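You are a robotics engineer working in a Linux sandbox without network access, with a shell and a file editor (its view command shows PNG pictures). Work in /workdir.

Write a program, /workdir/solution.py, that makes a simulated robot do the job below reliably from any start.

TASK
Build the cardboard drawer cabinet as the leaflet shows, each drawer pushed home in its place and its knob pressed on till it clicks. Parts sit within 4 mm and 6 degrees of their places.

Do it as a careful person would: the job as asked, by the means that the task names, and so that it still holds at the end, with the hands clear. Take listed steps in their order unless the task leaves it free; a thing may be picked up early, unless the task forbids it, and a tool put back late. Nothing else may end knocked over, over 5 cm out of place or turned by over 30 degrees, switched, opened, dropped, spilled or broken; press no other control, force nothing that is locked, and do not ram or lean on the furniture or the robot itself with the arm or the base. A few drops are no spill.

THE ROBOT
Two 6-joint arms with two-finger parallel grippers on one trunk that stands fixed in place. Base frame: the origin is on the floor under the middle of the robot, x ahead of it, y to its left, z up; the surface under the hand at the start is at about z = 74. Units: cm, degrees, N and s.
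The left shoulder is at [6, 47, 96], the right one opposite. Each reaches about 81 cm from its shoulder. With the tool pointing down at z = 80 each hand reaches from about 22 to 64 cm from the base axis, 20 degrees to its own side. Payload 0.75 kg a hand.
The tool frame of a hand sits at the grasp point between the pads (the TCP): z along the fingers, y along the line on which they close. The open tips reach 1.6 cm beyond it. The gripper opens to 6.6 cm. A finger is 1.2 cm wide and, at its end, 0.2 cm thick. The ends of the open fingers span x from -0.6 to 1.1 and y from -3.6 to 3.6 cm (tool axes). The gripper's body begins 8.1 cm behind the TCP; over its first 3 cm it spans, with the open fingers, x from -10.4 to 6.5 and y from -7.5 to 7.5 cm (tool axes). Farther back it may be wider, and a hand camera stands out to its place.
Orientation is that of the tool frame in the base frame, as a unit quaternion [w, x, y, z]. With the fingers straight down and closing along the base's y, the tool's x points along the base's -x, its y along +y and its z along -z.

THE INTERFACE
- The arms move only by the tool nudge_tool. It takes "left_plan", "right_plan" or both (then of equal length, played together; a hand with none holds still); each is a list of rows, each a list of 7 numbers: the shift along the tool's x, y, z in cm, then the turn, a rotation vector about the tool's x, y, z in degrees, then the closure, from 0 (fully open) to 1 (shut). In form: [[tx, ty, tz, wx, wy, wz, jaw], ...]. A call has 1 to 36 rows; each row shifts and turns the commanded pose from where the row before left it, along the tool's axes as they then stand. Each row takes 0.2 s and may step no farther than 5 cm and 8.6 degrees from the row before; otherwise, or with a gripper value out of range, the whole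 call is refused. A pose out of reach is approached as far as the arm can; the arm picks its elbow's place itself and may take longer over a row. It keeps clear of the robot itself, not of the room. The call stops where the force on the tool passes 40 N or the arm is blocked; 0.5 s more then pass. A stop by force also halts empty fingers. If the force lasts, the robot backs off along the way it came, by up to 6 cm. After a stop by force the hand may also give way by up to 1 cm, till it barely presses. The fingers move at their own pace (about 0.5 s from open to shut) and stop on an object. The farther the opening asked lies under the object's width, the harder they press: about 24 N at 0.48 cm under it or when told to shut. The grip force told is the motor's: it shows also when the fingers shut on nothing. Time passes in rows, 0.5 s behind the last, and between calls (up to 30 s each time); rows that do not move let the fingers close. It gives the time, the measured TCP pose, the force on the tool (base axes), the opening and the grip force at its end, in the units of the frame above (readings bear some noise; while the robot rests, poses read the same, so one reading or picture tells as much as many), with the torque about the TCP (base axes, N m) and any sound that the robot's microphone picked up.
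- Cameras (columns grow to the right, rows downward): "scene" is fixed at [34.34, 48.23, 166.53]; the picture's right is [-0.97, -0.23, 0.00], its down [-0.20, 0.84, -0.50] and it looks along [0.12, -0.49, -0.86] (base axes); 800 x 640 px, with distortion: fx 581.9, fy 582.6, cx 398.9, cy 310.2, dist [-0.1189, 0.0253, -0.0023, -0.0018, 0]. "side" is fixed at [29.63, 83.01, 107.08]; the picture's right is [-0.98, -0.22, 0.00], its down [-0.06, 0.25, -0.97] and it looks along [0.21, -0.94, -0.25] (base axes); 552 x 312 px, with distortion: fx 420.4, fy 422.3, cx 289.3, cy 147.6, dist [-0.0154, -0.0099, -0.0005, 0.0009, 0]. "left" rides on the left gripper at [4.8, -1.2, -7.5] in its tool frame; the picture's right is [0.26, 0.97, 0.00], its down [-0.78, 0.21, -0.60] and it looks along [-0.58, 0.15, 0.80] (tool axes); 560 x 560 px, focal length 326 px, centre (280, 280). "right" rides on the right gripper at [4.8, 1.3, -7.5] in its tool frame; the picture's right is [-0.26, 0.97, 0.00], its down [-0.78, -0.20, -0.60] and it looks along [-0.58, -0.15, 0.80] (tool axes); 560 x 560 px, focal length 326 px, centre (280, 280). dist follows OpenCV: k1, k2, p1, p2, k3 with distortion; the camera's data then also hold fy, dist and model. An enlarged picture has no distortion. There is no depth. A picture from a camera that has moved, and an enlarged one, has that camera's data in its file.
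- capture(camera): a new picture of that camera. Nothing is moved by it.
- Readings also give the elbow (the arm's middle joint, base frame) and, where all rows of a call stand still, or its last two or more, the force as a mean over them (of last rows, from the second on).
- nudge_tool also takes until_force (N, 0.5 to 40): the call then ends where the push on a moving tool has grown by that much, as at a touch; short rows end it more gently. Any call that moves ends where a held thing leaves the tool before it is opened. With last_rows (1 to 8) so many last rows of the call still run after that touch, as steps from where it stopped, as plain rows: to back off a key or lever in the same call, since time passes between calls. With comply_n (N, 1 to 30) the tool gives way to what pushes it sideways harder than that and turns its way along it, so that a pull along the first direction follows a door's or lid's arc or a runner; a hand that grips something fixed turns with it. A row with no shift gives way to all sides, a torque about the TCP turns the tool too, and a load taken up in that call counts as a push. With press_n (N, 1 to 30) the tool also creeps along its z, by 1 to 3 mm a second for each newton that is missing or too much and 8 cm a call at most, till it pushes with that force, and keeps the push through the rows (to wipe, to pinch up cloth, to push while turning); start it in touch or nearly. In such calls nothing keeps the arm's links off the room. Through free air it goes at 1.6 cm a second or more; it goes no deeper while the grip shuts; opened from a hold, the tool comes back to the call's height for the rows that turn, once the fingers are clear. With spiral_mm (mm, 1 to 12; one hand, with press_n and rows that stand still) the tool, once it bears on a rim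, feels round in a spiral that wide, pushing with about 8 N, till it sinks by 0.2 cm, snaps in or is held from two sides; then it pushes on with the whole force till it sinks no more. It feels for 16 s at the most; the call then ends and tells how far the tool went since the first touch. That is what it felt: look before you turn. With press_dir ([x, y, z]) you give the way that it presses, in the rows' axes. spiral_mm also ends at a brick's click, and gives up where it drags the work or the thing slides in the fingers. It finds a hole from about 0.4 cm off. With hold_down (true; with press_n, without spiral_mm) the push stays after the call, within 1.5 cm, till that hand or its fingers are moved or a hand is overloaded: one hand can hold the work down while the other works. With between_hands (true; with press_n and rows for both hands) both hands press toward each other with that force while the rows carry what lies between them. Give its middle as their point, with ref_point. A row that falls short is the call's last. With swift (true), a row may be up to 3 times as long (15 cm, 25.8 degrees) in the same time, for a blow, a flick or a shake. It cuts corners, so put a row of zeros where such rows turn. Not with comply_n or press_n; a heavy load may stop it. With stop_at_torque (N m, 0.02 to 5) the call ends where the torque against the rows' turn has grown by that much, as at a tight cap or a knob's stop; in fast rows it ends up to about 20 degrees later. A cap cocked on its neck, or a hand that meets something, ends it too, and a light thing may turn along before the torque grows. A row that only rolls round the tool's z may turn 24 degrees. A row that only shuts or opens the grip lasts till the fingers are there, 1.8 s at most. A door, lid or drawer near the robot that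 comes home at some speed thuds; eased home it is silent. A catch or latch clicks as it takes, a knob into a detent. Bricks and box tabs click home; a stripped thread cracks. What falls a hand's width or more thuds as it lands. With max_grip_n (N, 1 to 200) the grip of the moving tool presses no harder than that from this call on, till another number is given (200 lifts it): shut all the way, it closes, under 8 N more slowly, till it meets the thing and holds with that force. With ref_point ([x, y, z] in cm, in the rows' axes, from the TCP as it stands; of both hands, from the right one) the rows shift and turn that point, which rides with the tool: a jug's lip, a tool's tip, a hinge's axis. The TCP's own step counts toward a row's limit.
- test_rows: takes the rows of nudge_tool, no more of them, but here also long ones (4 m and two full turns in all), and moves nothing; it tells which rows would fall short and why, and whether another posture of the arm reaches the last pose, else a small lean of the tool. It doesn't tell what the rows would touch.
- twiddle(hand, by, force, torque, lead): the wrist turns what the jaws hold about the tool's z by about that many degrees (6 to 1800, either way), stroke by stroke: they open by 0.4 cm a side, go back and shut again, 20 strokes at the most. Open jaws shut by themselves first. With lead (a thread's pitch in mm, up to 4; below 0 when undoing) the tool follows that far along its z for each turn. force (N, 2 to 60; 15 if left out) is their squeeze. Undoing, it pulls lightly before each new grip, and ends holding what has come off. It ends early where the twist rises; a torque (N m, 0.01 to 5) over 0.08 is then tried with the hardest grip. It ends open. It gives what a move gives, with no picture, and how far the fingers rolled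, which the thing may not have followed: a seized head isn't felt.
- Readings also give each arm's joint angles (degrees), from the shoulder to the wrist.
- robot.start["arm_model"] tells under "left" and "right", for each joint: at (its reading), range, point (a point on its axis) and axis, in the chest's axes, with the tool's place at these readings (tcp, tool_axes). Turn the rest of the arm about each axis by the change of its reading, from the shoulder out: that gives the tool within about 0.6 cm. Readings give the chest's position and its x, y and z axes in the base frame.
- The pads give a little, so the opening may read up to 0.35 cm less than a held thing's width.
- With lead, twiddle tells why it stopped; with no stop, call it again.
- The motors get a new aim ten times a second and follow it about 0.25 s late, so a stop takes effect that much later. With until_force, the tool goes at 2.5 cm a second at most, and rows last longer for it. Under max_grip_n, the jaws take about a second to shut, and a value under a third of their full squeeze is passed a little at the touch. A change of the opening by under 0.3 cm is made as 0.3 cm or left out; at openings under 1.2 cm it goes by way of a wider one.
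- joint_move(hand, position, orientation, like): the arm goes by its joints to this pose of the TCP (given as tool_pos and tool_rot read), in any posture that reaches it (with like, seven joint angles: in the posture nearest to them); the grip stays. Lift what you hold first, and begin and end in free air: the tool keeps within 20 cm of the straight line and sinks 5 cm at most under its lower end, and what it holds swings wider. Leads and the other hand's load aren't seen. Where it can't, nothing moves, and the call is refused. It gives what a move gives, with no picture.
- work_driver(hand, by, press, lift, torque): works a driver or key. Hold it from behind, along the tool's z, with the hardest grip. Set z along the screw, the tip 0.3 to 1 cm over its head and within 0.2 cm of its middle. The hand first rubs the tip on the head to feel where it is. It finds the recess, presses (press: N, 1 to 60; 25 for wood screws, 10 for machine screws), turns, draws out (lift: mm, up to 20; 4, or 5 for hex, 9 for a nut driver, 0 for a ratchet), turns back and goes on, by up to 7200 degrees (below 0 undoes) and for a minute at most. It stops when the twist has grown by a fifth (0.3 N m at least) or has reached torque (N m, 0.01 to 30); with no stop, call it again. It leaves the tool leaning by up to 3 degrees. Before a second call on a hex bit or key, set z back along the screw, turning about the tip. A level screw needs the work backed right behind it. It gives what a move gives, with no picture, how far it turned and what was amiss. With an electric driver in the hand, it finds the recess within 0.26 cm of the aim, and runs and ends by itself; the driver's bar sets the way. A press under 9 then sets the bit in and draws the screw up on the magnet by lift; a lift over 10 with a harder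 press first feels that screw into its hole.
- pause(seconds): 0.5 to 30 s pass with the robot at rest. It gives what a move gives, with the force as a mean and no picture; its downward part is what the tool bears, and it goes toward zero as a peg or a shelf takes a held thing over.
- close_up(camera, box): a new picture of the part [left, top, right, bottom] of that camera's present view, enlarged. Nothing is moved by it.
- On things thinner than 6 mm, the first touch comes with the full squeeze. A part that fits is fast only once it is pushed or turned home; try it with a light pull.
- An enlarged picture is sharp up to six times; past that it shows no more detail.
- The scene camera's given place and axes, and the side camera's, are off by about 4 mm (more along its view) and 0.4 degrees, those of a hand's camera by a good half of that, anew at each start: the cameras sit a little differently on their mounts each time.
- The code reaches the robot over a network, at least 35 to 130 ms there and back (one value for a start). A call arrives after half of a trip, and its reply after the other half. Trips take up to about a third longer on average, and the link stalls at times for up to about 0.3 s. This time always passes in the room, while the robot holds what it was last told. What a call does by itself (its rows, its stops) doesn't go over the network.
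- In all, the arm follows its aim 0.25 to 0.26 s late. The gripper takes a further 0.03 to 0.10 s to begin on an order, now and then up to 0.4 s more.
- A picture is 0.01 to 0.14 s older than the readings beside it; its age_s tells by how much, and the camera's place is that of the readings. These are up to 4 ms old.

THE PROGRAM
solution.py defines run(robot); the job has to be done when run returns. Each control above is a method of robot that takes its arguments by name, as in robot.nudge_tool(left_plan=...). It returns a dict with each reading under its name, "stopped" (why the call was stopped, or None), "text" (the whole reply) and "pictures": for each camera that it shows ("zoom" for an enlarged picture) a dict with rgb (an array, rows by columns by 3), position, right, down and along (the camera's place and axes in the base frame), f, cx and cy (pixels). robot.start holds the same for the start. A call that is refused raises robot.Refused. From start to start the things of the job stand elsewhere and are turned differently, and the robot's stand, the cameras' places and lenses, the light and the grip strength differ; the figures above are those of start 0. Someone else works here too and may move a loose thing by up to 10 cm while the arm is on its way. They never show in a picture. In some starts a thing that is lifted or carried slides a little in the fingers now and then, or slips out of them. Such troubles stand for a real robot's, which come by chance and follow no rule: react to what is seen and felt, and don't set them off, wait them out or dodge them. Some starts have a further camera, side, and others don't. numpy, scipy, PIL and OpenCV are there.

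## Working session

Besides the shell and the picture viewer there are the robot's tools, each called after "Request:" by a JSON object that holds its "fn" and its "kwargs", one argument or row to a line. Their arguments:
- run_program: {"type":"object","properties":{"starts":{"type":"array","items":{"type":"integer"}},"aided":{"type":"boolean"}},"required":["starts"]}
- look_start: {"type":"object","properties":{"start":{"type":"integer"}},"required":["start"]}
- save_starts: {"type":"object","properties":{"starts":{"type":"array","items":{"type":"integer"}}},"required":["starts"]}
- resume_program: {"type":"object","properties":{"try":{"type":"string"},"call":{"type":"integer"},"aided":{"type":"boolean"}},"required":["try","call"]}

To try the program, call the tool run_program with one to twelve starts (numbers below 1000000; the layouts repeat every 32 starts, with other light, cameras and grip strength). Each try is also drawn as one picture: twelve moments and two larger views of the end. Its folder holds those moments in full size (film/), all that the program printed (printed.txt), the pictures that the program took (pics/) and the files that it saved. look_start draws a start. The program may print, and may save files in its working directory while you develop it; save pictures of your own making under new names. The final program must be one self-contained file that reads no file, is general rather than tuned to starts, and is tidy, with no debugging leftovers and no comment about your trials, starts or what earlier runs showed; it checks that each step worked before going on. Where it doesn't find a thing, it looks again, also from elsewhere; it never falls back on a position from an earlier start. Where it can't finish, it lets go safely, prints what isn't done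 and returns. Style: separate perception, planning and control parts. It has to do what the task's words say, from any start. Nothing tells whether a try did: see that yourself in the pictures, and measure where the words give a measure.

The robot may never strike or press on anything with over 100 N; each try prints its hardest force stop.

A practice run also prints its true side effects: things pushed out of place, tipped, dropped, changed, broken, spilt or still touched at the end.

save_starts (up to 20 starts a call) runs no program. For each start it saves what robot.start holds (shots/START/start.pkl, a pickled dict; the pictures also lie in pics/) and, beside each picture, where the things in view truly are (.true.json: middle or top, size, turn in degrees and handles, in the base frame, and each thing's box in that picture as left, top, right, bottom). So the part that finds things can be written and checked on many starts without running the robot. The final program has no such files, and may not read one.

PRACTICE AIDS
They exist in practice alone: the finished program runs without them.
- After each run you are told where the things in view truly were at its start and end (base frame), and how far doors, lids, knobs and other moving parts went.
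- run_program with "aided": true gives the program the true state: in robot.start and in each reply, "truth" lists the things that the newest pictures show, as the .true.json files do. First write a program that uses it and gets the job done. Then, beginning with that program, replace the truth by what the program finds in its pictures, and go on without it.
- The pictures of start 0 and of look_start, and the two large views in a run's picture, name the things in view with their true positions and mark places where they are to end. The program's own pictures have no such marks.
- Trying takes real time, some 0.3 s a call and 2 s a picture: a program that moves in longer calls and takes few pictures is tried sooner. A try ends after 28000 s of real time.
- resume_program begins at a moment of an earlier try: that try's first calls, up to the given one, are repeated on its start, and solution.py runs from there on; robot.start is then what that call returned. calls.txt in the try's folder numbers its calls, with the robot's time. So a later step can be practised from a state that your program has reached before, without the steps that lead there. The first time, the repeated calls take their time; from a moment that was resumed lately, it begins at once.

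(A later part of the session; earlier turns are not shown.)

```bash
cd /workdir; cat src/g_planner.py
```

```text
from e2_eyes import *  # dev

# =============================================================================
# Planning, part 1: free space, postures and paths
# Joint angles here are the true ones.
# =============================================================================

PLATFORM_FRONT, PLATFORM_TOP, FARTHEST = 16.5, 83.5, 78.0
TRAVEL_MARGIN = 2.0


class Room:
    """What an arm has to keep clear of: shapes, the table, the robot's own stand and the room's wall."""

    def __init__(self, obstacles, table, floor=TRAY_TOP, margin=0.0):
        self.obstacles = [(shape, inverse(T), apply(T, shape.middle)) for shape, T in obstacles]
        self.table, self.floor, self.margin = table, floor, margin

    def clearance(self, balls):
        """For each set of balls its least distance from everything, as far as the travel margin."""
        centres, radii = balls[..., :3].reshape(-1, 3), balls[..., 3].ravel() + self.margin
        free = np.full(len(radii), TRAVEL_MARGIN)
        if self.table is not None:
            x, y, z = centres.T
            fixed = [z - self.floor, y - self.table.right, FARTHEST - x, np.maximum(x - PLATFORM_FRONT, z - PLATFORM_TOP)]
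            free = np.minimum(free, np.min(fixed, axis=0) - radii)
        low, high = centres.min(0), centres.max(0)
        for shape, back, middle in self.obstacles:
            if np.linalg.norm(middle - middle.clip(low, high)) < shape.radius + radii.max() + TRAVEL_MARGIN:
                local = apply(back, centres)
                near = np.flatnonzero(np.maximum(local - shape.high, shape.low - local).max(1) - radii < free)
                if len(near):
                    free[near] = np.minimum(free[near], shape.clearance(local[near]) - radii[near])
        return free.reshape(balls.shape[:-1]).min(-1)


def placed_balls(poses, balls):
    centres = np.einsum("mij,nj->mni", poses[:, :3, :3], balls[:, :3]) + poses[:, None, :3, 3]
    return np.concatenate([centres, np.broadcast_to(balls[:, 3:], (*centres.shape[:2], 1))], axis=2)


def arm_balls(hand, angles, opening, load=()):
    """For each posture the balls round the hand, the forearm and the load's points (tool axes)."""
    poses, joints, _ = hand.arm.kinematics.chain(np.atleast_2d(angles))
    own = np.vstack([hand_balls(hand.side, round(opening, 1)), np.pad(np.reshape(load, (-1, 3)), ((0, 0), (0, 1)))])
    forearm = joints[:, 2, None] + np.linspace(0, 0.85, 6)[:, None] * (joints[:, 3] - joints[:, 2])[:, None]
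    return np.concatenate([placed_balls(poses, own), np.pad(forearm, ((0, 0), (0, 0), (0, 1)), constant_values=3.8)], axis=1)


def swept_balls(side, poses, opening):
    """The hand's balls along straight lines between tool poses of one orientation."""
    places = np.concatenate([np.linspace(a, b, 2 + int(np.linalg.norm(b - a) / 0.8)) for a, b in itertools.pairwise(poses[:, :3, 3])])
    steps = np.repeat(poses[:1], len(places), axis=0)
    steps[:, :3, 3] = places
    return placed_balls(steps, hand_balls(side, round(opening, 1)))


def strain(hand, angles):
    """How awkward postures are: near a joint's end, with a straight wrist or with much roll; inf where impossible."""
    reading = angles - hand.parent.offsets
    slack = np.minimum(reading - JOINT_LOW, JOINT_HIGH - reading) / DEG
    cost = (np.maximum(1 - slack / 18, 0) ** 2).sum(-1) + np.maximum(2 - np.abs(reading[..., 4]) / (11 * DEG), 0) ** 2
    cost += 0.4 * (reading[..., 3] / (90 * DEG)) ** 2 + 0.1 * (reading[..., 5] / (90 * DEG)) ** 2 + 0.2 * (reading[..., 4] < 0)
    return np.where(np.nan_to_num(slack.min(-1), nan=-1) > 0, cost, np.inf)


def postures(hand, poses):
    """For ways of a few tool poses each (..., k, 4, 4): the angles at each pose, and the way's strain."""
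    angles = np.stack([hand.arm.kinematics.solve(poses, flipped) for flipped in (False, True)])
    jumps = np.nan_to_num(np.abs(np.diff(angles, axis=-2))).max((-1, -2), initial=0) > 60 * DEG
    costs = np.where(jumps, np.inf, strain(hand, angles).max(-1))
    return np.where((costs[0] <= costs[1])[..., None, None], angles[0], angles[1]), costs.min(0)


def find_path(hand, room, start, goal, opening, load=()):
    """Postures after the start that lead to the goal on straight joint moves; None if there is no such path."""
    kinematics = hand.arm.kinematics
    ends = kinematics.tool([start, goal])[:, :3, 3]
    at_ends = room.clearance(arm_balls(hand, [start, goal], opening, load))

    def passable(a, b):
        angles = np.linspace(a, b, 2 + int((np.abs(b - a) * [55, 55, 45, 20, 25, 12]).sum() / 1.6))
        away = np.linalg.norm(kinematics.tool(angles)[:, None, :3, 3] - ends, axis=2)
        needed = np.minimum(TRAVEL_MARGIN - 0.1, (at_ends - 0.12 + 0.15 * away).min(1))
        return np.all(room.clearance(arm_balls(hand, angles, opening, load)) >= needed)

    if passable(start, goal):
        return [goal]
    rng = np.random.default_rng(0)
    nodes = [start, goal]
    for q in (start, goal):
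        T = kinematics.tool(q)
        ways_out = [lifted(T, (0, 0, h)) for h in (3, 7, 12, 18)] + [lifted(T @ shift(z=-d), (0, 0, h)) for d in (4, 9) for h in (0, 6)]
        nodes += [kinematics.nearest(W, q) for W in ways_out] + [q - a * DEG * np.eye(6)[1] for a in (8, 20, 35)]
    for scatter in (0.4, 1.0, 2.0):
        share = rng.uniform(size=(30, 1))
        drawn = start + share * (goal - start) + scatter * DEG * (rng.normal(size=(30, 6)) * [20, 14, 16, 14, 20, 25] - [0, 22, 0, 0, 0, 0])
        extra = [q for q in nodes[2:] + list(drawn) if np.all((q > JOINT_LOW) & (q < JOINT_HIGH))]
        nodes = nodes[:2] + [q for q in extra if room.clearance(arm_balls(hand, q, opening, load))[0] > min(at_ends.min(), 1.0)]
        lengths = np.linalg.norm((np.array(nodes)[:, None] - nodes) * [1, 1, 0.8, 0.4, 0.5, 0.3], axis=2) + 0.05
        checked = set()
        for _ in range(150):
            before = csgraph.dijkstra(lengths, indices=0, return_predecessors=True)[1]
            if before[1] < 0:
                break
            chain = [1]
            while chain[0] != 0:
                chain.insert(0, before[chain[0]])
            for edge in itertools.pairwise(chain):
                if edge not in checked and not passable(nodes[edge[0]], nodes[edge[1]]):
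                    lengths[edge] = lengths[edge[::-1]] = 0
                    break
                checked.add(edge)
            else:
                return [nodes[i] for i in chain[1:]]
    return None


# =============================================================================
# Planning, part 2: which hand takes a part how, and by which route it gets to its place
# =============================================================================

HOVER, HANDOVER_COST, REGRASP_COST = 5.0, 4.0, 6.0


@dataclass(eq=False)
class Stroke:
    """A hand's straight way to a grasp on a part that is at a pose, with the joint angles at the way's points."""

    hand: Hand
    grasp: Grasp
    part: np.ndarray
    angles: np.ndarray
    cost: float
    entry: list = None
    lift: float = 0.0


@dataclass(eq=False)
class Step:
    """One move of a route: "pick", "hand over" (with the giver's stroke first), "put down" or "fit"."""

    action: str
    strokes: list

    @property
    def cost(self):
        return sum(stroke.cost for stroke in self.strokes)


def tightness(clearance):
    return math.inf if clearance < 0.05 else 2.0 * max(1 - clearance / 0.7, 0) ** 2


def lift_for(kind, T, obstacles):
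    """How far a part has to go straight up to be clear of its neighbours."""
    points = apply(T, kind.points)
    tops = [points[:, 2].min() + 2.0]
    for shape, other in obstacles:
        corners = apply(other, shape.vertices)
        if np.linalg.norm(points[:, None, :2] - corners[::1 + len(corners) // 40, :2], axis=2).min() < 4.5:
            tops.append(corners[:, 2].max())
    return min(max(tops) - points[:, 2].min() + 1.5, 7.5)


def picks(hand, kind, T, obstacles, table, grasps=None):
    """The strokes by which the hand can take up a part that rests at T, the least strained first."""
    grasps = grasps or kind.grasps
    lift = lift_for(kind, T, obstacles)
    at = T @ np.array([grasp.pose for grasp in grasps])
    ways = np.stack([at @ shift(z=-HOVER), at, shift(z=lift) @ at], axis=1)
    angles, costs = postures(hand, ways)
    costs += [grasp.cost for grasp in grasps]
    floor = min(apply(T, kind.shape.vertices)[:, 2].min(), TRAY_TOP) - 0.1
    room, own = Room(obstacles, table, floor), Room([(kind.shape, T)], None)
    for i in np.argsort(costs)[: np.isfinite(costs).sum()]:
        if placed_balls(at[i : i + 1], hand_balls(hand.side, 1.0))[0, :, 2].min() < floor:
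            continue
        coming, going = swept_balls(hand.side, ways[i, :2], grasps[i].opening), swept_balls(hand.side, ways[i, 1:], grasps[i].width)
        clearance = room.clearance(np.concatenate([coming, going])).min()
        if clearance > 0.05 and own.clearance(coming).min() > -0.07 and room.clearance(arm_balls(hand, angles[i], 1.0)[:, -6:]).min() > 0:
            yield Stroke(hand, grasps[i], T, angles[i], costs[i] + tightness(clearance), lift=lift)


def fittings(hand, place, base, obstacles, table, grasps=None):
    """The strokes by which the hand can bring a part into its place on a plinth at base, the least strained first."""
    kind = place.kind
    options = list(itertools.product(range(len(place.entries)), kind.symmetries if grasps else kind.symmetries[:1], grasps or kind.grasps))
    at = np.array([place.pose @ S @ grasp.pose for _, S, grasp in options])
    shifts = np.array([[pose(point) for point in entry] for entry in place.entries])[[n for n, _, _ in options]]
    ways = base @ shifts @ at[:, None]
    ways = np.concatenate([ways, ways[:, -1:] @ shift(z=-HOVER)], axis=1)
    angles, costs = postures(hand, ways)
    costs += [grasp.cost + 0.7 * n for n, _, grasp in options]
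    room = Room(obstacles, table, TRAY_TOP - 0.2)
    for i in np.argsort(costs)[: np.isfinite(costs).sum()]:
        n, S, grasp = options[i]
        clearance = room.clearance(swept_balls(hand.side, ways[i, -2:], grasp.opening)).min()
        if clearance > 0.05:
            clearance = min(clearance, room.clearance(swept_balls(hand.side, ways[i, :-1], grasp.width)).min())
        if clearance > 0.05 and room.clearance(arm_balls(hand, angles[i], 1.0)[:, -6:]).min() > 0:
            for S, twin in [(S, grasp)] if grasps else kind.twins[grasp]:
                yield Stroke(hand, twin, place.pose @ S, angles[i], costs[i] + tightness(clearance), entry=place.entries[n])


@functools.cache
def turns_in_air():
    ups = [v for v in itertools.product((-1, 0, 1), repeat=3) if any(v)]
    tipped = [inverse(frame((0, 0, 0), up, np.cross(up, (0.3, 0.5, 0.8)))) for up in ups]
    return np.array([turn(Z, yaw) @ T for T in tipped for yaw in range(0, 360, 24)])


@functools.lru_cache(maxsize=4000)
def link_costs(kind, grasp):
    """Rough costs of getting from a grasp to each of the kind's grasps: in the air, and by way of the table."""
    relative = inverse(grasp.pose) @ kind.grasp_poses
    apart = np.degrees(np.arccos(relative[:, 2, 2].clip(-1, 1)))
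    in_air = np.where(apart > 50, HANDOVER_COST + ((apart - 115) / 70) ** 2, np.inf)
    giver = Room([(hand_shape(round(opening, 1)), np.eye(4)) for opening in (grasp.width, grasp.opening)] + [(CAMERA_SHAPE, np.eye(4))], None)
    for opening in {other.opening for other in kind.grasps}:
        same = np.flatnonzero(np.isfinite(in_air) & [other.opening == opening for other in kind.grasps])
        if len(same):
            clearances = giver.clearance(placed_balls(relative[same], hand_balls("right", round(opening - 0.7, 1))))
            in_air[same] += [tightness(c / 2) for c in clearances]
    by_table = np.full(len(relative), np.inf)
    for rest in kind.rests:
        first, second = np.degrees(np.arccos(-(rest @ grasp.pose)[2, 2].clip(-1, 1))), np.degrees(np.arccos(-(rest @ kind.grasp_poses)[:, 2, 2].clip(-1, 1)))
        if first < 76 and is_steady(kind, rest):
            by_table = np.minimum(by_table, np.where(second < 76, REGRASP_COST + (first / 50) ** 2 + (second / 50) ** 2, np.inf))
    return in_air + kind.grasp_costs, by_table + kind.grasp_costs


def is_steady(kind, rest):
    """Whether a part can be left like that: not a panel on its edge, and not the back where it can't be pinched."""
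    return kind is not BACK and (kind is not WALL or abs(rest[2, 0]) > 0.9)


def eyes_round(target, distance, azimuths, elevations):
    return np.array([target + distance * (direction(a) * math.cos(e * DEG) + Z * math.sin(e * DEG)) for a in azimuths for e in elevations])


def share_shown(shape, T, eye, bodies):
    """How much of the shape shows from the eye past the bodies, as a share of the square round it."""
    middle = apply(T, shape.middle)
    sight = frame(middle, middle - eye, -Z + 0.01 * X)
    rays = apply(sight, np.mgrid[-1:1:16j, -1:1:16j, 0:0:1j].reshape(3, -1).T * shape.radius) - eye
    reach = shape.cast(apply(inverse(T), eye), rays @ T[:3, :3])[0]
    hits = rays[np.isfinite(reach)] * reach[np.isfinite(reach), None]
    return np.sum(~hidden(hits, [(body, shift(*-eye) @ at) for body, at in bodies])) / len(rays)


class Planner:
    def __init__(self, world):
        self.world = world
        self.hands = list(world.hands.values())

    def other(self, hand):
        return self.hands[1 - self.hands.index(hand)]

    def path(self, hand, goal, opening=None):
        """A path from where the hand is, with what it holds, past everything else."""
        other = self.other(hand)
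        room = Room(self.world.obstacles([hand.load]) + other.bodies(), self.world.table)
        load = () if hand.load is None else apply(hand.load.local, hand.load.kind.points)
        return find_path(hand, room, hand.angles, goal, hand.arm.opening if opening is None else opening, load)

    def parking(self, hand):
        """A posture that leaves the table to the other arm and to the cameras."""
        outward = 1 if hand.side == "left" else -1
        return np.array([10 * outward + 15 * (outward < 0), -38, 116, 0, 82, 0]) * DEG

    def easiest(self, hand, angles, costs, room, opening):
        """The least costly of the postures that is free, or None."""
        load = () if hand.load is None else apply(hand.load.local, hand.load.kind.points)
        costs = costs + 0.3 * np.nan_to_num(np.abs(angles - hand.angles).max(1))
        for i in np.argsort(costs)[: min(np.isfinite(costs).sum(), 300)]:
            if room.clearance(arm_balls(hand, angles[i], opening, load))[0] > TRAVEL_MARGIN - 0.1:
                return angles[i]
        return None

    def facing(self, hand, target, eyes):
        """Postures and their strain, eye by eye, in which the hand's camera sees the target above the fingers."""
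        cameras = [frame(eye, target - eye, -Z + 0.01 * X) @ turn(Z, roll) @ turn(X, -17) for eye in eyes for roll in range(0, 360, 20)]
        angles, costs = postures(hand, (np.array(cameras) @ inverse(self.world.mounts[hand.side]))[:, None])
        return angles[:, 0], costs.reshape(len(eyes), -1)

    def viewpoint(self, hand, target, distance, azimuths=range(0, 360, 30), elevations=(50, 65, 80)):
        angles, costs = self.facing(hand, target, eyes_round(target, distance, azimuths, elevations))
        return self.easiest(hand, angles, costs.ravel(), Room(self.world.obstacles(), self.world.table), FULL_OPENING)

    def watching(self, hand, stroke, thing, T):
        """A free posture from which the hand sees much of a part at T while the other hand makes its stroke; None if there is none."""
        working = [stroke.hand.arm.kinematics.bodies(q, stroke.grasp.opening) for q in stroke.angles]
        obstacles, target = self.world.obstacles([thing]), apply(T, thing.shape.middle)
        camera = self.world.cameras[hand.side].pose
        eyes = np.vstack([eyes_round(target, 17 + 0.9 * thing.shape.radius, range(0, 360, 20), (18, 32, 48)), camera[:3, 3]])
        angles, costs = self.facing(hand, target, eyes)
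        ahead = apply(inverse(camera @ turn(X, 17)), target)
        angles[-1], costs[-1] = hand.angles, np.inf
        if unit(ahead)[2] > math.cos(16 * DEG) and ahead[2] < 36:
            costs[-1, -1] = -0.3
        shown = np.array([np.isfinite(row).any() and share_shown(thing.shape, T, eye, obstacles + working[-2]) for eye, row in zip(eyes, costs)], float)
        costs += np.where(shown > 0, -5 * np.sqrt(shown / max(shown.max(), 1e-9)), np.inf)[:, None]
        room = Room(obstacles + [body for bodies in working for body in bodies] + [(thing.shape, shift(z=6) @ T)], self.world.table, margin=1.0)
        return self.easiest(hand, angles, costs.ravel(), room, FULL_OPENING)

    def showing(self, hand, camera):
        """A free posture in which the hand shows the telling side of its load to a fixed camera; None if there is none."""
        thing, eye = hand.load, self.world.cameras[camera].pose[:3, 3]
        spots = [(x, y, z) for x in (38, 48) for y in (-12, 2, 16) for z in (100, 108)]
        parts = np.concatenate([pose(spot) @ turns_in_air() @ pose(-thing.shape.middle) for spot in spots])
        facing = np.einsum("ni,ni->n", parts[:, :3, :3] @ thing.kind.telling, unit(eye - parts[:, :3, 3]))
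        parts, facing = parts[facing > 0.55], facing[facing > 0.55]
        angles, costs = postures(hand, (parts @ inverse(thing.local))[:, None])
        for i in np.flatnonzero(np.isfinite(costs)):
            links = hand.arm.kinematics.bodies(angles[i, 0], hand.arm.opening)[1:3]
            costs[i] += 4 * hidden(apply(parts[i], thing.shape.vertices[:8]) - eye, [(shape, shift(*-eye) @ T) for shape, T in links]).mean() - facing[i]
        return self.easiest(hand, angles[:, 0], costs, Room(self.world.obstacles([thing]), self.world.table), hand.arm.opening)

    def handover(self, kind, giver, given, taker, taken, obstacles):
        """The best meeting of both hands in the air, or None."""
        table = self.world.table
        spots = [(x, y, z) for x in (36, 44, 52) for y in (-6, 6) for z in (93, 101)]
        parts = np.concatenate([pose(spot) @ turns_in_air() @ pose(-kind.shape.middle) for spot in spots])
        costs = np.array([0.04 * (z - 93) + 0.5 * (not table.is_bare(np.array([[x, y]]))[0]) for x, y, z in spots]).repeat(len(turns_in_air()))
        sides = []
        for hand, grasp in ((giver, given), (taker, taken)):
            wrists = (parts @ grasp.pose @ shift(z=-HAND_LENGTH))[:, :3, 3]
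            costs = costs + np.where((np.linalg.norm(wrists - hand.arm.kinematics.shoulder, axis=1) < 60) & (wrists[:, 2] > 88), 0, np.inf)
        parts, costs = parts[np.isfinite(costs)], costs[np.isfinite(costs)]
        for hand, grasp in ((giver, given), (taker, taken)):
            at = parts @ grasp.pose
            ways = np.stack([at @ shift(z=-HOVER - 1), at], axis=1)
            angles, strains = postures(hand, ways)
            sides.append((hand, grasp, angles, ways, strains))
            costs = costs + strains
        room = Room(obstacles, table)
        for i in np.argsort(costs)[: min(np.isfinite(costs).sum(), 12)]:
            clearances = []
            for (hand, grasp, angles, ways, _), (other, held, across, _, _) in (sides, sides[::-1]):
                facing = Room(other.arm.kinematics.bodies(across[i, 1], held.width), None)
                load = apply(inverse(grasp.pose), kind.points)
                clearances.append(room.clearance(arm_balls(hand, angles[i], grasp.opening, load)).min() - 1.2)
                clearances.append(facing.clearance(swept_balls(hand.side, ways[i], grasp.opening)).min())
                clearances.append(facing.clearance(arm_balls(hand, angles[i], grasp.width)).min())
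            if min(clearances) > 0.1:
                return Step("hand over", [Stroke(hand, grasp, parts[i], angles[i], costs[i] / 2) for hand, grasp, angles, _, _ in sides])
        return None

    def put_down(self, kind, giver, given, taker, taken, obstacles):
        """The best way to leave the part on a free piece of the table for the next grasp, or None."""
        table = self.world.table
        reach = np.linalg.norm(kind.shape.high - kind.shape.low) / 2
        rests = [rest for rest in kind.rests if is_steady(kind, rest) and max((rest @ grasp.pose)[2, 2] for grasp in (given, taken)) < -0.2]
        parts = np.array([flat_pose(x, y, TABLE_TOP, yaw) @ rest for x, y in table.free_spots(obstacles, 0.75 * reach + 1) for yaw in range(0, 360, 20) for rest in rests])
        if len(parts) == 0:
            return None
        costs = sum(postures(hand, (parts @ grasp.pose)[:, None])[1] for hand, grasp in ((giver, given), (taker, taken)))
        for i in np.argsort(costs)[: min(np.isfinite(costs).sum(), 12)]:
            strokes = [next(picks(hand, kind, parts[i], obstacles, table, [grasp]), None) for hand, grasp in ((giver, given), (taker, taken))]
            if None not in strokes:
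                return Step("put down", strokes)
        return None

    def route(self, thing, goals, shunned=(), most=4):
        """The cheapest steps from where the part is to the end of one of the strokes that goals(hand, grasps) gives."""
        kind, table, obstacles = thing.kind, self.world.table, self.world.obstacles([thing])
        ends = {(stroke.hand, stroke.grasp): stroke for hand in self.hands for stroke in reversed(list(goals(hand, None)))}
        queue, order, done = [], itertools.count(), set()
        beyond = HANDOVER_COST + min((stroke.cost for stroke in ends.values()), default=math.inf)

        def push(cost, hold, steps, link=None):
            ahead = 0 if hold is None else min(ends[hold].cost - hold[1].cost if hold in ends else math.inf, beyond)
            if cost + ahead < math.inf and hold not in done:
                heapq.heappush(queue, (cost + ahead, next(order), cost, hold, steps, link))

        if thing.loose:
            for hand in self.hands:
                for stroke in picks(hand, kind, thing.pose, obstacles, table):
                    push(stroke.cost + 3.0 * shunned.count(stroke.grasp), (hand, stroke.grasp), [Step("pick", [stroke])])
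        else:
            hold = (thing.parent, replace(thing.parent.grasp, pose=inverse(thing.local)))
            ends.update({hold: stroke for stroke in itertools.islice(goals(hold[0], [hold[1]]), 1)})
            push(0.0, hold, [])
        trials = 0
        while queue and trials < 250:
            _, _, cost, hold, steps, link = heapq.heappop(queue)
            if hold is None:
                return steps
            if hold in done:
                continue
            if link is not None:
                trials += 1
                step = link[0](kind, *link[1], *hold, obstacles)
                if step is not None:
                    push(cost + 0.3 * step.cost, hold, steps + [step])
                continue
            done.add(hold)
            if hold in ends:
                push(cost + ends[hold].cost - hold[1].cost, None, steps + [Step("fit", [ends[hold]])])
            if len(steps) < most:
                in_air, by_table = link_costs(kind, hold[1])
                for i in np.flatnonzero(np.isfinite(in_air)) if kind is not PLINTH else ():
                    push(cost + in_air[i], (self.other(hold[0]), kind.grasps[i]), steps, (self.handover, hold))
                for i, hand in itertools.product(np.flatnonzero(np.isfinite(by_table)), self.hands):
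                    push(cost + by_table[i], (hand, kind.grasps[i]), steps, (self.put_down, hold))
        return None

    def route_to_place(self, thing, place, shunned=()):
        obstacles, base = self.world.obstacles([thing]), self.world.plinth.pose
        return self.route(thing, lambda hand, grasps: fittings(hand, place, base, obstacles, self.world.table, grasps), shunned)

    def route_to_rest(self, thing, T, shunned=(), most=3):
        obstacles = self.world.obstacles([thing])
        return self.route(thing, lambda hand, grasps: picks(hand, thing.kind, T, obstacles, self.world.table, grasps), shunned, most)
```

```bash
cd /workdir; cat src/h_control.py src/i_motion.py src/j_scout.py
```

```text
from g2_site import *  # dev

# =============================================================================
# Control, part 1: driving one arm along joint paths
# =============================================================================

ROW_SHIFT, ROW_TURN, ROW_JOINT = 4.4, 7.6 * DEG, 11 * DEG


def read_pose(reply, side):
    w, x, y, z = reply[side + "_tool_rot"]
    return pose(reply[side + "_tool_pos"], Rotation.from_quat([x, y, z, w]).as_matrix())


class Friction:
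    """Learns for each joint how far its command has to lead it: a bias, plus a gap in the direction of travel."""

    def __init__(self):
        self.state = np.array([[0, -0.3, 0.1, 0, -0.2, 0], [0.1, 0.7, 0.4, 0.2, 0.25, 0.35]]).T * DEG
        self.doubt = np.array([np.diag([0.3, 0.12]) ** 2 * DEG**2] * 6)

    def lead(self, sense):
        return self.state[:, 0] + sense * self.state[:, 1]

    def travel(self, angle):
        self.doubt[:, 0, 0] += min(0.012 * angle, 0.4 * DEG) ** 2 + (0.02 * DEG) ** 2
        self.doubt[:, 1, 1] += min(0.002 * angle, 0.05 * DEG) ** 2

    def upset(self):
        """Allows for a change of load."""
        self.doubt[:, 0, 0] += (0.4 * DEG) ** 2

    def learn(self, joint, sense, lead):
        h = np.array([1, sense])
        gain = self.doubt[joint] @ h / (h @ self.doubt[joint] @ h + (0.03 * DEG) ** 2)
        self.state[joint] += gain * (lead - h @ self.state[joint])
        self.state[joint, 1] = np.clip(self.state[joint, 1], 0.02 * DEG, 1.1 * DEG)
        self.doubt[joint] -= np.outer(gain, h @ self.doubt[joint])


class Arm:
    """One arm. Joint angles here are those that the motors read."""

    def __init__(self, robot, side):
        self.robot, self.side = robot, side
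        self.kinematics = Kinematics(side, robot.start)
        self.friction = Friction()
        self.closure = 0.0
        self.take(robot.start)
        self.rebase()

    def take(self, reply):
        self.read = read_pose(reply, self.side)
        self.q = self.kinematics.refine(self.kinematics.from_reading(reply[self.side + "_joint angles"]), self.read, reply[self.side + "_elbow"])
        self.stopped = reply.get("stopped")
        self.opening = reply[self.side + "_opening"]
        self.force = np.array(reply[self.side + "_ft_force"])

    def note(self, read):
        """Takes in a newer reading of the tool's pose alone."""
        self.read, self.q = read, self.kinematics.refine(self.q, read, None)

    def rebase(self):
        self.command, self.sense = self.q.copy(), np.zeros(6)
        self.aim = self.read

    def send(self, poses, **options):
        """Commands the poses, one a row; returns the last reply."""
        for first in range(0, len(poses), 36):
            rows = []
            for T in poses[first : first + 36]:
                step, self.aim = step_between(self.aim, T), T
                rows.append([*map(float, step[:3]), *map(float, step[3:] / DEG), float(self.closure)])
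            reply = self.robot.nudge_tool(**{self.side + "_plan": rows}, **options)
            self.take(reply)
            if reply["stopped"]:
                self.rebase()
                break
        return reply

    def timed(self, path, pace):
        """Points on a joint path, one a row, that start and end gently; pace is the share of the top speed."""
        fine = [path[:1]] + [np.linspace(a, b, 2 + int(np.abs(b - a).max() / DEG))[1:] for a, b in zip(path, path[1:])]
        fine = np.concatenate(fine)
        poses = self.kinematics.tool(fine)
        steps = step_between(poses[:-1], poses[1:])
        effort = np.max([np.linalg.norm(steps[:, :3], axis=1) / ROW_SHIFT, np.linalg.norm(steps[:, 3:], axis=1) / ROW_TURN, np.abs(np.diff(fine, axis=0)).max(1) / ROW_JOINT], axis=0)
        clock = np.concatenate([[0], np.cumsum(effort / pace + 1e-9)])
        speeds = np.ones(1)
        while speeds.sum() < clock[-1]:
            rows = np.arange(len(speeds) + 1)
            speeds = np.minimum(1, 0.4 * (1 + np.minimum(rows, rows[::-1])))
        marks = np.cumsum(speeds) / speeds.sum() * clock[-1]
        return np.column_stack([np.interp(marks, clock, joint) for joint in fine.T])

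    def follow(self, path, pace=1.0, free=True, rest=1, **options):
        """Goes through the joint angles of the path. In free air the arm's lag teaches the friction model."""
        before = self.q
        points = self.timed(np.array([before, *path]), 0.9 * pace)
        self.friction.travel(np.abs(points[-1] - before).sum())
        commands, last = [], before
        for q in points:
            self.sense = np.clip(self.sense + (q - last) / (0.015 * DEG), -1, 1)
            commands.append(q + self.friction.lead(self.sense))
            last = q
        commands, self.command = self.split([self.command, *commands]), commands[-1]
        reply = self.send(list(self.kinematics.tool(commands + commands[-1:] * rest)), **options)
        if free and not reply["stopped"]:
            for joint in np.flatnonzero(np.abs(self.sense) == 1):
                stuck = abs(self.q[joint] - before[joint]) < 0.25 * abs(last[joint] - before[joint])
                self.friction.learn(joint, self.sense[joint], self.command[joint] - self.q[joint] + stuck * self.sense[joint] * 0.08 * DEG)
        return reply

    def split(self, commands):
        """The commands after the first, with more put between those that are too far apart for a row."""
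        rows = []
        for a, b in zip(commands, commands[1:]):
            distance, angle = gap_between(*self.kinematics.tool([a, b]))
            rows += list(np.linspace(a, b, 2 + int(max(distance / 4.8, angle / 8.3)))[1:])
        return rows

    def settle(self, q, point=(0, 0, 0), within=0.06, tries=4):
        """Corrects the joints until the point (tool axes) and what lies near it are where q puts them."""
        for attempt in range(tries + 1):
            slopes = step_map(shift(*point)) @ self.kinematics.jacobian(q) * np.array([1, 1, 1, 6, 6, 6])[:, None]
            miss = np.linalg.norm(slopes @ (q - self.q))
            if miss < within or attempt == tries:
                break
            matters = np.linalg.norm(slopes, axis=0) * np.abs(q - self.q) > 0.35 * within
            if self.follow([np.where(matters, q, self.q)], rest=1)["stopped"]:
                break
        return miss

    def grip(self, opening, **options):
        self.closure = float(np.clip(1 - opening / FULL_OPENING, 0, 1))
        return self.send([self.aim], **options)
from h_control import *  # dev

# =============================================================================
# Control, part 2: moving the true hands
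# =============================================================================


class Setback(Exception):
    """A step did not go as meant; it may be tried again."""


class Motion:
    def __init__(self, world, planner):
        self.world, self.planner = world, planner

    def watch(self, hand, may_stop=False):
        """To follow every move: ends the step if the arm was stopped or has lost its load."""
        hand.catch_up()
        if hand.load is not None and hand.arm.opening < hand.slack:
            thing = hand.load
            self.world.forget(thing)
            raise Setback(f"the {thing.kind.name} has slipped out of the {hand.side} hand")
        if hand.arm.stopped and not may_stop:
            raise Setback(f"the {hand.side} arm was stopped: {hand.arm.stopped}")

    def go(self, hand, angles, opening=None):
        """Takes the hand to a posture on a free path, with the other arm moved away if it is in the way."""
        other = self.planner.other(hand)
        widest = max(hand.arm.opening, opening or 0)
        there = Room(other.bodies(), None).clearance(arm_balls(hand, angles, widest))[0]
        if there < 1.5 and other.load is None:
            self.park(other)
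        for attempt in range(3):
            path = self.planner.path(hand, angles, widest)
            if path is None and attempt == 0 and other.load is None:
                self.park(other)
                continue
            if path is None:
                break
            if opening is not None:
                hand.arm.closure = 1 - opening / FULL_OPENING
            hand.arm.follow([q - hand.parent.offsets for q in path], 0.6 if hand.load is not None and hand.load.kind is PLINTH else 1.0)
            self.watch(hand)
            if np.abs(hand.angles - angles).max() < 5 * DEG:
                return
            hand.arm.rebase()
        raise Setback(f"the {hand.side} arm finds no way")

    def make_room(self, stroke, load=()):
        """Parks the other hand if it is near the stroke's way."""
        other = self.planner.other(stroke.hand)
        if other.load is None and Room(other.bodies(), None).clearance(arm_balls(stroke.hand, stroke.angles, stroke.grasp.opening, load)).min() < 1.9:
            self.park(other)

    def park(self, hand):
        angles = self.planner.parking(hand)
        if np.abs(hand.angles - angles).max() > 6 * DEG:
            path = self.planner.path(hand, angles)
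            if path is None:
                raise Setback(f"the {hand.side} arm finds no way out")
            hand.arm.follow([q - hand.parent.offsets for q in path])
            self.watch(hand)

    def readings_along(self, hand, poses):
        path, last = [hand.arm.q], hand.pose
        for T in poses:
            distance, angle = gap_between(last, T)
            for share in np.linspace(0, 1, 2 + int(max(distance, angle / 3)))[1:]:
                path.append(hand.reading_for(blend(last, T, share), path[-1]))
            last = T
        if not np.all(np.isfinite(path)):
            raise Setback(f"a pose is out of the {hand.side} arm's reach")
        return path[1:]

    def glide(self, hand, *poses, pace=0.3, free=True, **options):
        """Moves the hand on straight lines through the poses; free is False if it may touch something."""
        hand.arm.follow(self.readings_along(hand, poses), pace, free, **options)
        self.watch(hand, "until_force" in options)

    def reach(self, hand, T, point=FINGERTIP, within=0.07):
        """Brings the hand to a pose in free air, exactly at the point (tool axes)."""
        if np.linalg.norm(apply(T, point) - apply(hand.pose, point)) > 0.4:
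            self.glide(hand, T)
        hand.arm.settle(self.readings_along(hand, [T])[-1], point, within)
        self.watch(hand)

    def grip(self, hand, opening, **options):
        hand.arm.grip(opening, **options)
        self.watch(hand)
from i_motion import *  # dev

# =============================================================================
# Control, part 3: taking the cameras round to find the parts
# =============================================================================


def shifting_leeway(thing):
    """How far a resting part may have been nudged."""
    return resting_doubt(thing.kind, thing.pose, 1.0, 7, *((0.02, 0.1) if thing.kind is PLINTH else (0.3, 3)))


class Scout:
    def __init__(self, world, eyes, planner, motion):
        self.world, self.eyes, self.planner, self.motion = world, eyes, planner, motion

    def survey(self, start):
        """Finds the parts, and learns on them how the arms and cameras truly stand."""
        world, eyes = self.world, self.eyes
        for side in world.hands:
            eyes.check_fingers(eyes.restamp(View(start["pictures"][side], side, eyes.gains[side])))
        self.clear_view()
        tiles = eyes.overview(["scene"], WORK_AREA)
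        world.table.take(tiles)
        eyes.look_for([PLINTH, RACK, DECK, ROOF, *DRAWERS.values()], tiles, WORK_AREA)
        if world.plinth is None:
            self.hunt(PLINTH)
        self.review(eyes.shots(eyes.fixed, [world.plinth]), [world.plinth])
        views = []
        for hand in world.hands.values():
            views += self.calibrate(hand)
            waiting = [thing for thing in world.loose() if thing is not world.plinth and self.nearer_hand(thing.middle) is hand]
            while waiting:
                spot = np.mean([thing.middle for thing in waiting if np.linalg.norm(thing.middle - waiting[0].middle) < 17], axis=0)
                waiting = [thing for thing in waiting[1:] if np.linalg.norm(thing.middle - spot) > 12]
                views += self.visit(spot)
            self.motion.park(hand)
        for view in tiles:
            view.pose = world.cameras[view.camera].pose
        world.table = Table()
        world.table.take(tiles + views)
        eyes.look_for(world.missing(), tiles + views, WORK_AREA)
        for kind in world.missing():
            if kind is not KNOB:
                self.hunt(kind)

    def clear_view(self):
        for hand in self.world.hands.values():
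            self.motion.park(hand)

    def nearer_hand(self, point):
        return self.world.hands["left" if point[1] > 0 else "right"]

    def calibrate(self, hand):
        """Looks at the plinth from three sides."""
        plinth, views = self.world.plinth, []
        toward = heading(hand.arm.kinematics.shoulder - plinth.middle)
        for distance, azimuths, elevations in ((26, (-20, 0, 20), (50, 60)), (19, (50, 70), (45, 60)), (22, (-50, -70), (45, 60))):
            angles = self.planner.viewpoint(hand, plinth.middle, distance, [toward + a for a in azimuths], elevations)
            if angles is not None:
                self.motion.go(hand, angles)
                views.append(self.eyes.shoot(hand.side))
                self.review(views[-1:], [plinth])
        return views

    def visit(self, spot):
        """The view (if there is one) of a spot from an empty hand; what is known to lie there is checked."""
        first = self.nearer_hand(spot)
        for hand in (first, self.planner.other(first)):
            angles = self.planner.viewpoint(hand, spot, 27, elevations=(50, 65, 80)) if hand.load is None else None
            if angles is not None:
                self.motion.go(hand, angles, FULL_OPENING)
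                views = [self.eyes.shoot(hand.side)]
                self.review(views, self.around(spot, 18))
                return views
        return []

    def around(self, point, radius):
        """The loose parts near a point, the nearest first."""
        gaps = {thing: np.linalg.norm(thing.middle - point) - 0.5 * thing.shape.radius for thing in self.world.loose()}
        return sorted((thing for thing in gaps if gaps[thing] < radius), key=gaps.get)

    def review(self, views, things):
        """Measures resting parts and counts how often in a row each was not there."""
        for thing in things:
            found = self.eyes.measure(views, thing, shifting_leeway(thing))
            thing.misses = 0 if found else thing.misses + (found is not None)

    def hunt(self, kind):
        """Searches for a missing part: first near where it was last seen, from afar and then with the hands' cameras."""
        world, eyes = self.world, self.eyes
        wanted, near = world.missing().count(kind), world.last_seen.get(kind)

        def found(views, area):
            eyes.look_for([kind] * (wanted if kind is KNOB else 1), views, area)
            return world.missing().count(kind) < wanted

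        self.clear_view()
        for area in [WORK_AREA] if near is None else [np.clip(near[:2] + [[-16], [16]], *WORK_AREA), WORK_AREA]:
            tiles = eyes.overview(["scene"], area)
            self.review(tiles, world.loose())
            if found(tiles, area):
                return
        spots = [np.array([x, y, TRAY_TOP + 1]) for x in (30, 45, 60) for y in range(-52, 50, 16)]
        for spot in sorted(spots, key=lambda spot: np.linalg.norm(spot - (spots[9] if near is None else near))):
            views = self.visit(spot)
            if views and found(views + tiles, np.clip(spot[:2] + [[-14], [14]], *WORK_AREA)):
                return
        raise Setback(f"the {kind.name} is nowhere to be seen")
```

```bash
cd /workdir; cat src/k_skills.py src/k2_fitting.py src/l_job.py
```

```text
from j_scout import *  # dev

# =============================================================================
# Control, part 4: picking, handing over and putting down, by sight
# =============================================================================


class Handling:
    def __init__(self, world, eyes, planner, motion, scout):
        self.world, self.eyes, self.planner, self.motion, self.scout = world, eyes, planner, motion, scout

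    def measure_load(self, hand, views):
        return self.eyes.measure(views, hand.load, grip_doubt(hand.load, 0.5, 9, 2))

    def study_load(self, hand, cameras=()):
        """Measures how the part now lies in the fingers, and makes sure that it is there."""
        thing = hand.load
        thing.loosen(grip_doubt(thing, 0.08, 1.0, 0.4))
        for group in ([hand.side, *cameras], [hand.side, *self.eyes.fixed]):
            if self.measure_load(hand, self.eyes.shots(group, [thing])):
                return
        if hand.slack < 0.1:
            self.world.forget(thing)
        raise Setback(f"the {thing.kind.name} is not to be seen in the {hand.side} hand")

    def close_on(self, hand, thing, grasp):
        """Shuts the fingers on the part, which is the hand's load from then on."""
        self.motion.grip(hand, 0.0, max_grip_n=grasp.squeeze)
        met = hand.arm.opening
        if not grasp.width - 0.3 < met < grasp.width + 0.3:
            self.motion.grip(hand, max(grasp.opening, min(met + 0.8, FULL_OPENING)))
            self.back_off(hand)
            raise Setback(f"the {hand.side} hand shut to {met:.1f} cm on the {thing.kind.name}")
        off = step_between(hand.pose, thing.pose @ grasp.pose)
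        thing.reset(hand, moved(np.eye(4), off * [1, 0, 1, 0, 1, 0]) @ inverse(grasp.pose), np.zeros((6, 6)))
        thing.loosen(grip_doubt(thing, 0.15, 1.2))
        hand.load, hand.grasp, hand.slack = thing, grasp, max(met - 0.9, 0.4 * met)
        hand.arm.friction.upset()

    def let_go(self, hand):
        hand.load = None
        self.motion.grip(hand, hand.grasp.opening)
        hand.arm.friction.upset()

    def back_off(self, hand, distance=HOVER):
        self.motion.glide(hand, hand.pose @ shift(z=-distance), free=False)

    def pick(self, thing, stroke):
        hand, grasp, world = stroke.hand, stroke.grasp, self.world
        self.motion.make_room(stroke, apply(inverse(grasp.pose), thing.kind.points))
        self.motion.go(hand, stroke.angles[0], grasp.opening)
        for distance, within in ((2.5, 0.15), (0.0, 0.12)):
            neighbours = [other for other in self.scout.around(thing.middle, 8) if other is not thing]
            self.scout.review([self.eyes.shoot(hand.side)], [thing, *neighbours[:3]])
            if thing.misses:
                raise Setback(f"the {thing.kind.name} is not where it was")
            shifted, turned = gap_between(stroke.part @ grasp.pose, thing.pose @ grasp.pose)
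            stroke = next(picks(hand, thing.kind, thing.pose, world.obstacles([thing]), world.table, [grasp]), None)
            if stroke is None or shifted > 1.5 or turned > 15:
                raise Setback(f"the {thing.kind.name} lies otherwise than it seemed")
            self.motion.reach(hand, thing.pose @ grasp.pose @ shift(z=-distance), within=within)
        self.close_on(hand, thing, grasp)
        self.motion.glide(hand, lifted(hand.pose, (0, 0, stroke.lift + 0.5 * (thing is world.plinth))), pace=0.25)
        self.study_load(hand)

    def tell_direction(self, hand):
        """Shows a part that may be the wrong way round to the scene camera."""
        self.motion.park(self.planner.other(hand))
        angles = self.planner.showing(hand, "scene")
        if angles is not None:
            self.motion.go(hand, angles)
            self.study_load(hand, ["scene"])

    def hand_over(self, thing, giving, taking):
        giver, taker, grasp = giving.hand, taking.hand, taking.grasp
        self.motion.go(giver, giving.angles[1])
        self.study_load(giver, ["scene"])
        waiting = taker.arm.kinematics.nearest(thing.pose @ grasp.pose @ shift(z=-HOVER - 1), taking.angles[0])
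        if not np.isfinite(strain(taker, waiting)):
            raise Setback(f"the {thing.kind.name} has moved in the fingers")
        self.motion.go(taker, waiting, grasp.opening)
        for distance, within in ((3.0, 0.15), (0.0, 0.1)):
            if not self.measure_load(giver, [self.eyes.shoot(taker.side)]):
                raise Setback(f"the {taker.side} hand does not see the {thing.kind.name}")
            self.motion.reach(taker, thing.pose @ grasp.pose @ shift(z=-distance), within=within)
        self.close_on(taker, thing, grasp)
        self.let_go(giver)
        self.back_off(giver, HOVER + 1)
        self.study_load(taker, [giver.side])
        self.motion.park(giver)

    def put_down(self, thing, stroke):
        hand = stroke.hand
        self.motion.make_room(stroke, apply(thing.local, thing.kind.points))
        self.motion.go(hand, stroke.angles[2])
        self.study_load(hand, self.eyes.fixed)
        T = stroke.part @ inverse(thing.local)
        self.motion.reach(hand, lifted(T, (0, 0, 1.2)), within=0.2)
        self.motion.glide(hand, lifted(T, (0, 0, -0.25)), pace=0.1, free=False)
        self.let_go(hand)
        thing.reset(None, stroke.part, resting_doubt(thing.kind, stroke.part, 0.4, 2.5, 0.02, 0.1))
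        self.back_off(hand)
        self.scout.review(self.eyes.shots([hand.side, "scene"], [thing]), [thing])
from k_skills import *  # dev

# =============================================================================
# Control, part 5: fitting the parts into the cabinet
# =============================================================================

SHIFT_TOLERANCE, TURN_TOLERANCE = 0.33, 4.5


class Skills(Handling):
    def look_at_work(self, thing, cameras):
        """New views of a part and the cabinet, with the cabinet measured in them."""
        plinth, back = self.world.plinth, self.world.part_at("back")
        views = self.eyes.shots(cameras, [thing, plinth])
        self.scout.review(views, [plinth])
        if plinth.misses:
            raise Setback("the cabinet is not where it was")
        if back is not None and not back.firm:
            self.eyes.measure(views, back, play_of(back))
        return views

    def compare(self, hand, cameras, slide=0.04, swing=0.5):
        """Measures the held part and the cabinet in the same pictures."""
        hand.load.loosen(grip_doubt(hand.load, slide, swing, 0.4 * swing))
        if not self.measure_load(hand, self.look_at_work(hand.load, cameras)):
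            self.study_load(hand)

    def post_watcher(self, thing, stroke):
        """Brings the other hand to where it sees the stroke's end; returns the near cameras."""
        watcher = self.planner.other(stroke.hand)
        angles = self.planner.watching(watcher, stroke, thing, self.world.plinth.pose @ pose(stroke.entry[2]) @ stroke.part)
        if angles is None:
            self.motion.park(watcher)
            return [stroke.hand.side]
        if np.abs(angles - watcher.angles).max() > DEG:
            self.motion.go(watcher, angles, FULL_OPENING)
        return [watcher.side, stroke.hand.side]

    def line_up(self, thing, place, stroke):
        """Brings the part before its place; returns the stroke for the way that it really lies in the fingers, and the near cameras."""
        hand, world = stroke.hand, self.world
        for _ in range(3):
            near = self.post_watcher(thing, stroke)
            self.motion.go(hand, stroke.angles[0])
            self.compare(hand, near + self.eyes.fixed, 0.1, 1.2)
            held = replace(hand.grasp, pose=inverse(thing.local))
            strokes = list(itertools.islice(fittings(hand, place, world.plinth.pose, world.obstacles([thing]), world.table, [held]), 4))
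            if not strokes:
                break
            stroke = min(strokes, key=lambda stroke: stroke.cost + 3 * np.abs(stroke.angles[0] - hand.angles).max())
            distance, angle = gap_between(hand.pose, hand.arm.kinematics.tool(stroke.angles[0]))
            if distance < 2.5 and angle < 12:
                return stroke, near
        raise Setback(f"the {thing.kind.name} does not go in as it is held")

    def last_leg(self, place, entry):
        """The points from the gate to the release. The roof first catches the back's top edge and then sets it upright."""
        gate, release = np.array(entry[2:])
        if place.kind is not ROOF:
            return [gate, release]
        back = self.world.part_at("back")
        corners = apply(back.local, back.shape.vertices)
        lean = corners[corners[:, 2] > UPPER_FLOOR, 1].mean() - BACK_LINE
        return [gate + lean * Y, (0, lean, 0.25), (0, 0, 0.2), release]

    def fit(self, thing, place, stroke):
        stroke, near = self.line_up(thing, place, stroke)
        hand, plinth = stroke.hand, self.world.plinth
        look, gate, release = np.array(stroke.entry[1:])
        way = np.rint(unit(release - gate))
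        ahead = apply(stroke.part, thing.kind.points) @ way
        front = thing.kind.points[ahead > ahead.max() - 0.5].mean(0)

        def target(point):
            return plinth.pose @ pose(point) @ stroke.part @ inverse(thing.local)

        for _ in range(3):
            self.motion.glide(hand, target(look), target((look + self.last_leg(place, stroke.entry)[0]) / 2))
            for _ in range(3):
                self.compare(hand, near)
                T, point = target(self.last_leg(place, stroke.entry)[0]), apply(thing.local, front)
                astray = np.linalg.norm(np.cross(apply(T, point) - apply(hand.pose, point), plinth.pose[:3, :3] @ way))
                self.motion.reach(hand, T, point)
                if astray < 0.3:
                    break
            *between, end = self.last_leg(place, stroke.entry)[1:]
            self.motion.glide(hand, *map(target, between), target(end + 0.12 * way * (way[2] < 0)), pace=0.12, free=False)
            self.world.jostle()
            self.compare(hand, near + ["scene"], 0.12, 2.0)
            points = apply(inverse(plinth.pose) @ thing.pose, thing.kind.points) - apply(pose(release) @ stroke.part, thing.kind.points)
            if np.abs(points @ way).max() < (0.45 if way[2] < 0 else 1.5):
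                break
            self.motion.glide(hand, lifted(hand.pose, plinth.pose[:3, :3] @ (gate - release)), pace=0.15, free=False)
        else:
            raise Setback(f"the {thing.kind.name} does not go in")
        thing.detach(plinth, np.zeros((6, 6)))
        self.let_go(hand)
        self.back_off(hand)
        self.inspect(thing, place, stroke.part, near)

    def inspect(self, thing, place, T, near):
        """Measures a part that was let go in the cabinet. It counts as built if it lies at T, or is a drawer on its way there."""
        world, middle = self.world, pose(thing.shape.middle)
        world.jostle()
        is_drawer = thing.kind in DRAWERS.values()
        believed = (thing.local @ middle - T @ middle)[:3, 3]
        thing.reset(world.plinth, shift(y=believed[1]) @ T, carried(spread(0.12, 1.5), inverse(middle)))
        leeway = carried(spread(0.6, 7), inverse(middle))
        found = self.eyes.measure(self.look_at_work(thing, near + self.eyes.fixed), thing, leeway)
        off = (thing.local @ middle - T @ middle)[:3, 3]
        allowed = SHIFT_TOLERANCE + np.array([0, 0.3 * (thing.kind is BACK) + 5.0 * is_drawer, 0])
        if not found or np.linalg.norm(off / allowed) > 1 or gap_between(T, thing.local)[1] > TURN_TOLERANCE + 2 * (thing.kind is BACK):
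            thing.detach(None, leeway / 9)
            thing.place, thing.misses = None, 0 if found else 1
            raise Setback(f"the {place.name} does not sit in its place")
        thing.place, thing.firm = place, not is_drawer and thing.kind is not BACK
        if thing.firm:
            thing.reset(world.plinth, shift(y=off[1] * (thing.kind is not WALL)) @ T, np.zeros((6, 6)))
        if thing.kind is ROOF:
            world.part_at("back").firm = True
        world.rebuild()

    def shortfall(self, drawer):
        return (drawer.place.pose - drawer.local)[1, 3]

    def push_home(self, drawer):
        """Pushes a drawer's front, with a fingertip on either side of its peg."""
        world, place, short = self.world, drawer.place, self.shortfall(drawer)
        pushing = replace(place, entries=[[(0, -short - 3.5, 1.0), (0, -short - 2, 0), (0, -short - 1, 0), (0, 0, 0)]])
        options = [next(fittings(hand, pushing, world.plinth.pose, world.obstacles([drawer]), world.table, PUSHES), None) for hand in world.hands.values()]
        stroke = min(filter(None, options), key=lambda stroke: stroke.cost + np.abs(stroke.angles[0] - stroke.hand.angles).max(), default=None)
        if stroke is None:
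            raise Setback(f"no hand can push the {place.name} home")
        hand = stroke.hand
        near = self.post_watcher(drawer, stroke)
        self.motion.go(hand, stroke.angles[0], stroke.grasp.opening)
        for point in pushing.entries[0][1:3]:
            self.eyes.measure(self.look_at_work(drawer, near), drawer, play_of(drawer))
            self.motion.reach(hand, world.plinth.pose @ pose(point) @ place.pose @ stroke.grasp.pose, within=0.1)
        self.motion.glide(hand, world.plinth.pose @ place.pose @ stroke.grasp.pose, pace=0.12, free=False)
        drawer.local = shift(y=short) @ drawer.local
        self.back_off(hand)
        self.inspect(drawer, place, place.pose, near)
from k2_fitting import *  # dev

# =============================================================================
# The job
# =============================================================================

ATTEMPTS = 10


class Job:
    def __init__(self, robot):
        self.robot = robot
        world = self.world = World({side: Arm(robot, side) for side in ("left", "right")}, robot.start)
        world.table = Table()
        self.eyes, self.planner = Eyes(robot, world), Planner(world)
        self.motion = Motion(world, self.planner)
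        self.scout = Scout(world, self.eyes, self.planner, self.motion)
        self.skills = Skills(world, self.eyes, self.planner, self.motion, self.scout)
        self.shunned = []

    def persist(self, task, *arguments):
        """Tries a task again after each setback."""
        for attempt in range(ATTEMPTS):
            try:
                self.refind()
                return task(*arguments)
            except Setback as setback:
                print(f"Setback: {setback}")
                if attempt == ATTEMPTS - 1:
                    raise

    def refind(self):
        """Takes another look at parts that were not where they were believed to be, and forgets those that are gone."""
        for thing in self.world.loose():
            if thing.misses:
                self.scout.visit(thing.middle)
            if thing.misses > 1 and thing is not self.world.plinth:
                self.world.forget(thing)

    def carry(self, thing, plan):
        """Follows the route that plan() gives, planned anew after each step, up to its last stroke, which it returns."""
        for _ in range(8):
            route = plan()
            if route is None:
                raise Setback(f"there is no way to move the {thing.kind.name}")
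            action, strokes = route[0].action, route[0].strokes
            if action == "fit":
                return strokes[0]
            self.shunned.append(strokes[-1].grasp)
            if action == "pick":
                self.skills.pick(thing, *strokes)
                if not thing.certain:
                    self.skills.tell_direction(strokes[0].hand)
            elif action == "hand over":
                self.skills.hand_over(thing, *strokes)
            else:
                self.skills.put_down(thing, strokes[0])
            self.shunned.pop()
        raise Setback(f"the {thing.kind.name} gets nowhere")

    def set_plinth(self):
        plinth = self.world.plinth
        site = choose_site(self.world, self.planner)
        if site is None:
            raise Setback("there is no room to build in")
        if not plinth.loose or gap_between(site, plinth.pose)[0] > 1e-3:
            self.skills.put_down(plinth, self.carry(plinth, lambda: self.planner.route_to_rest(plinth, site, self.shunned)))

    def part_for(self, place):
        """The part that is in a hand already, else the nearest one that can be brought to the place."""
        world = self.world
        for hand in world.hands.values():
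            if hand.load is not None and hand.load.kind is place.kind:
                return hand.load
        if not world.loose(place.kind):
            self.scout.hunt(place.kind)
        parts = sorted(world.loose(place.kind), key=lambda thing: np.linalg.norm(thing.middle - world.plinth.middle))
        return next((thing for thing in parts[:-1] if self.planner.route_to_place(thing, place, self.shunned)), parts[-1])

    def fill(self, place):
        thing = self.world.part_at(place.name)
        if thing is None:
            thing = self.part_for(place)
            self.skills.fit(thing, place, self.carry(thing, lambda: self.planner.route_to_place(thing, place, self.shunned)))
        if thing.kind in DRAWERS.values():
            for _ in range(3):
                if self.skills.shortfall(thing) > 0.2:
                    self.skills.push_home(thing)

    def open_places(self):
        done = [thing.place for thing in self.world.built()]
        return [place for place in LEAFLET if place not in done]

    def prepare(self):
        self.scout.survey(self.robot.start)
        self.persist(self.set_plinth)

    def build(self):
        while places := self.open_places():
            self.persist(self.fill, places[0])
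        self.scout.clear_view()


def run(robot):
    job = Job(robot)
    job.prepare()
    job.build()
```

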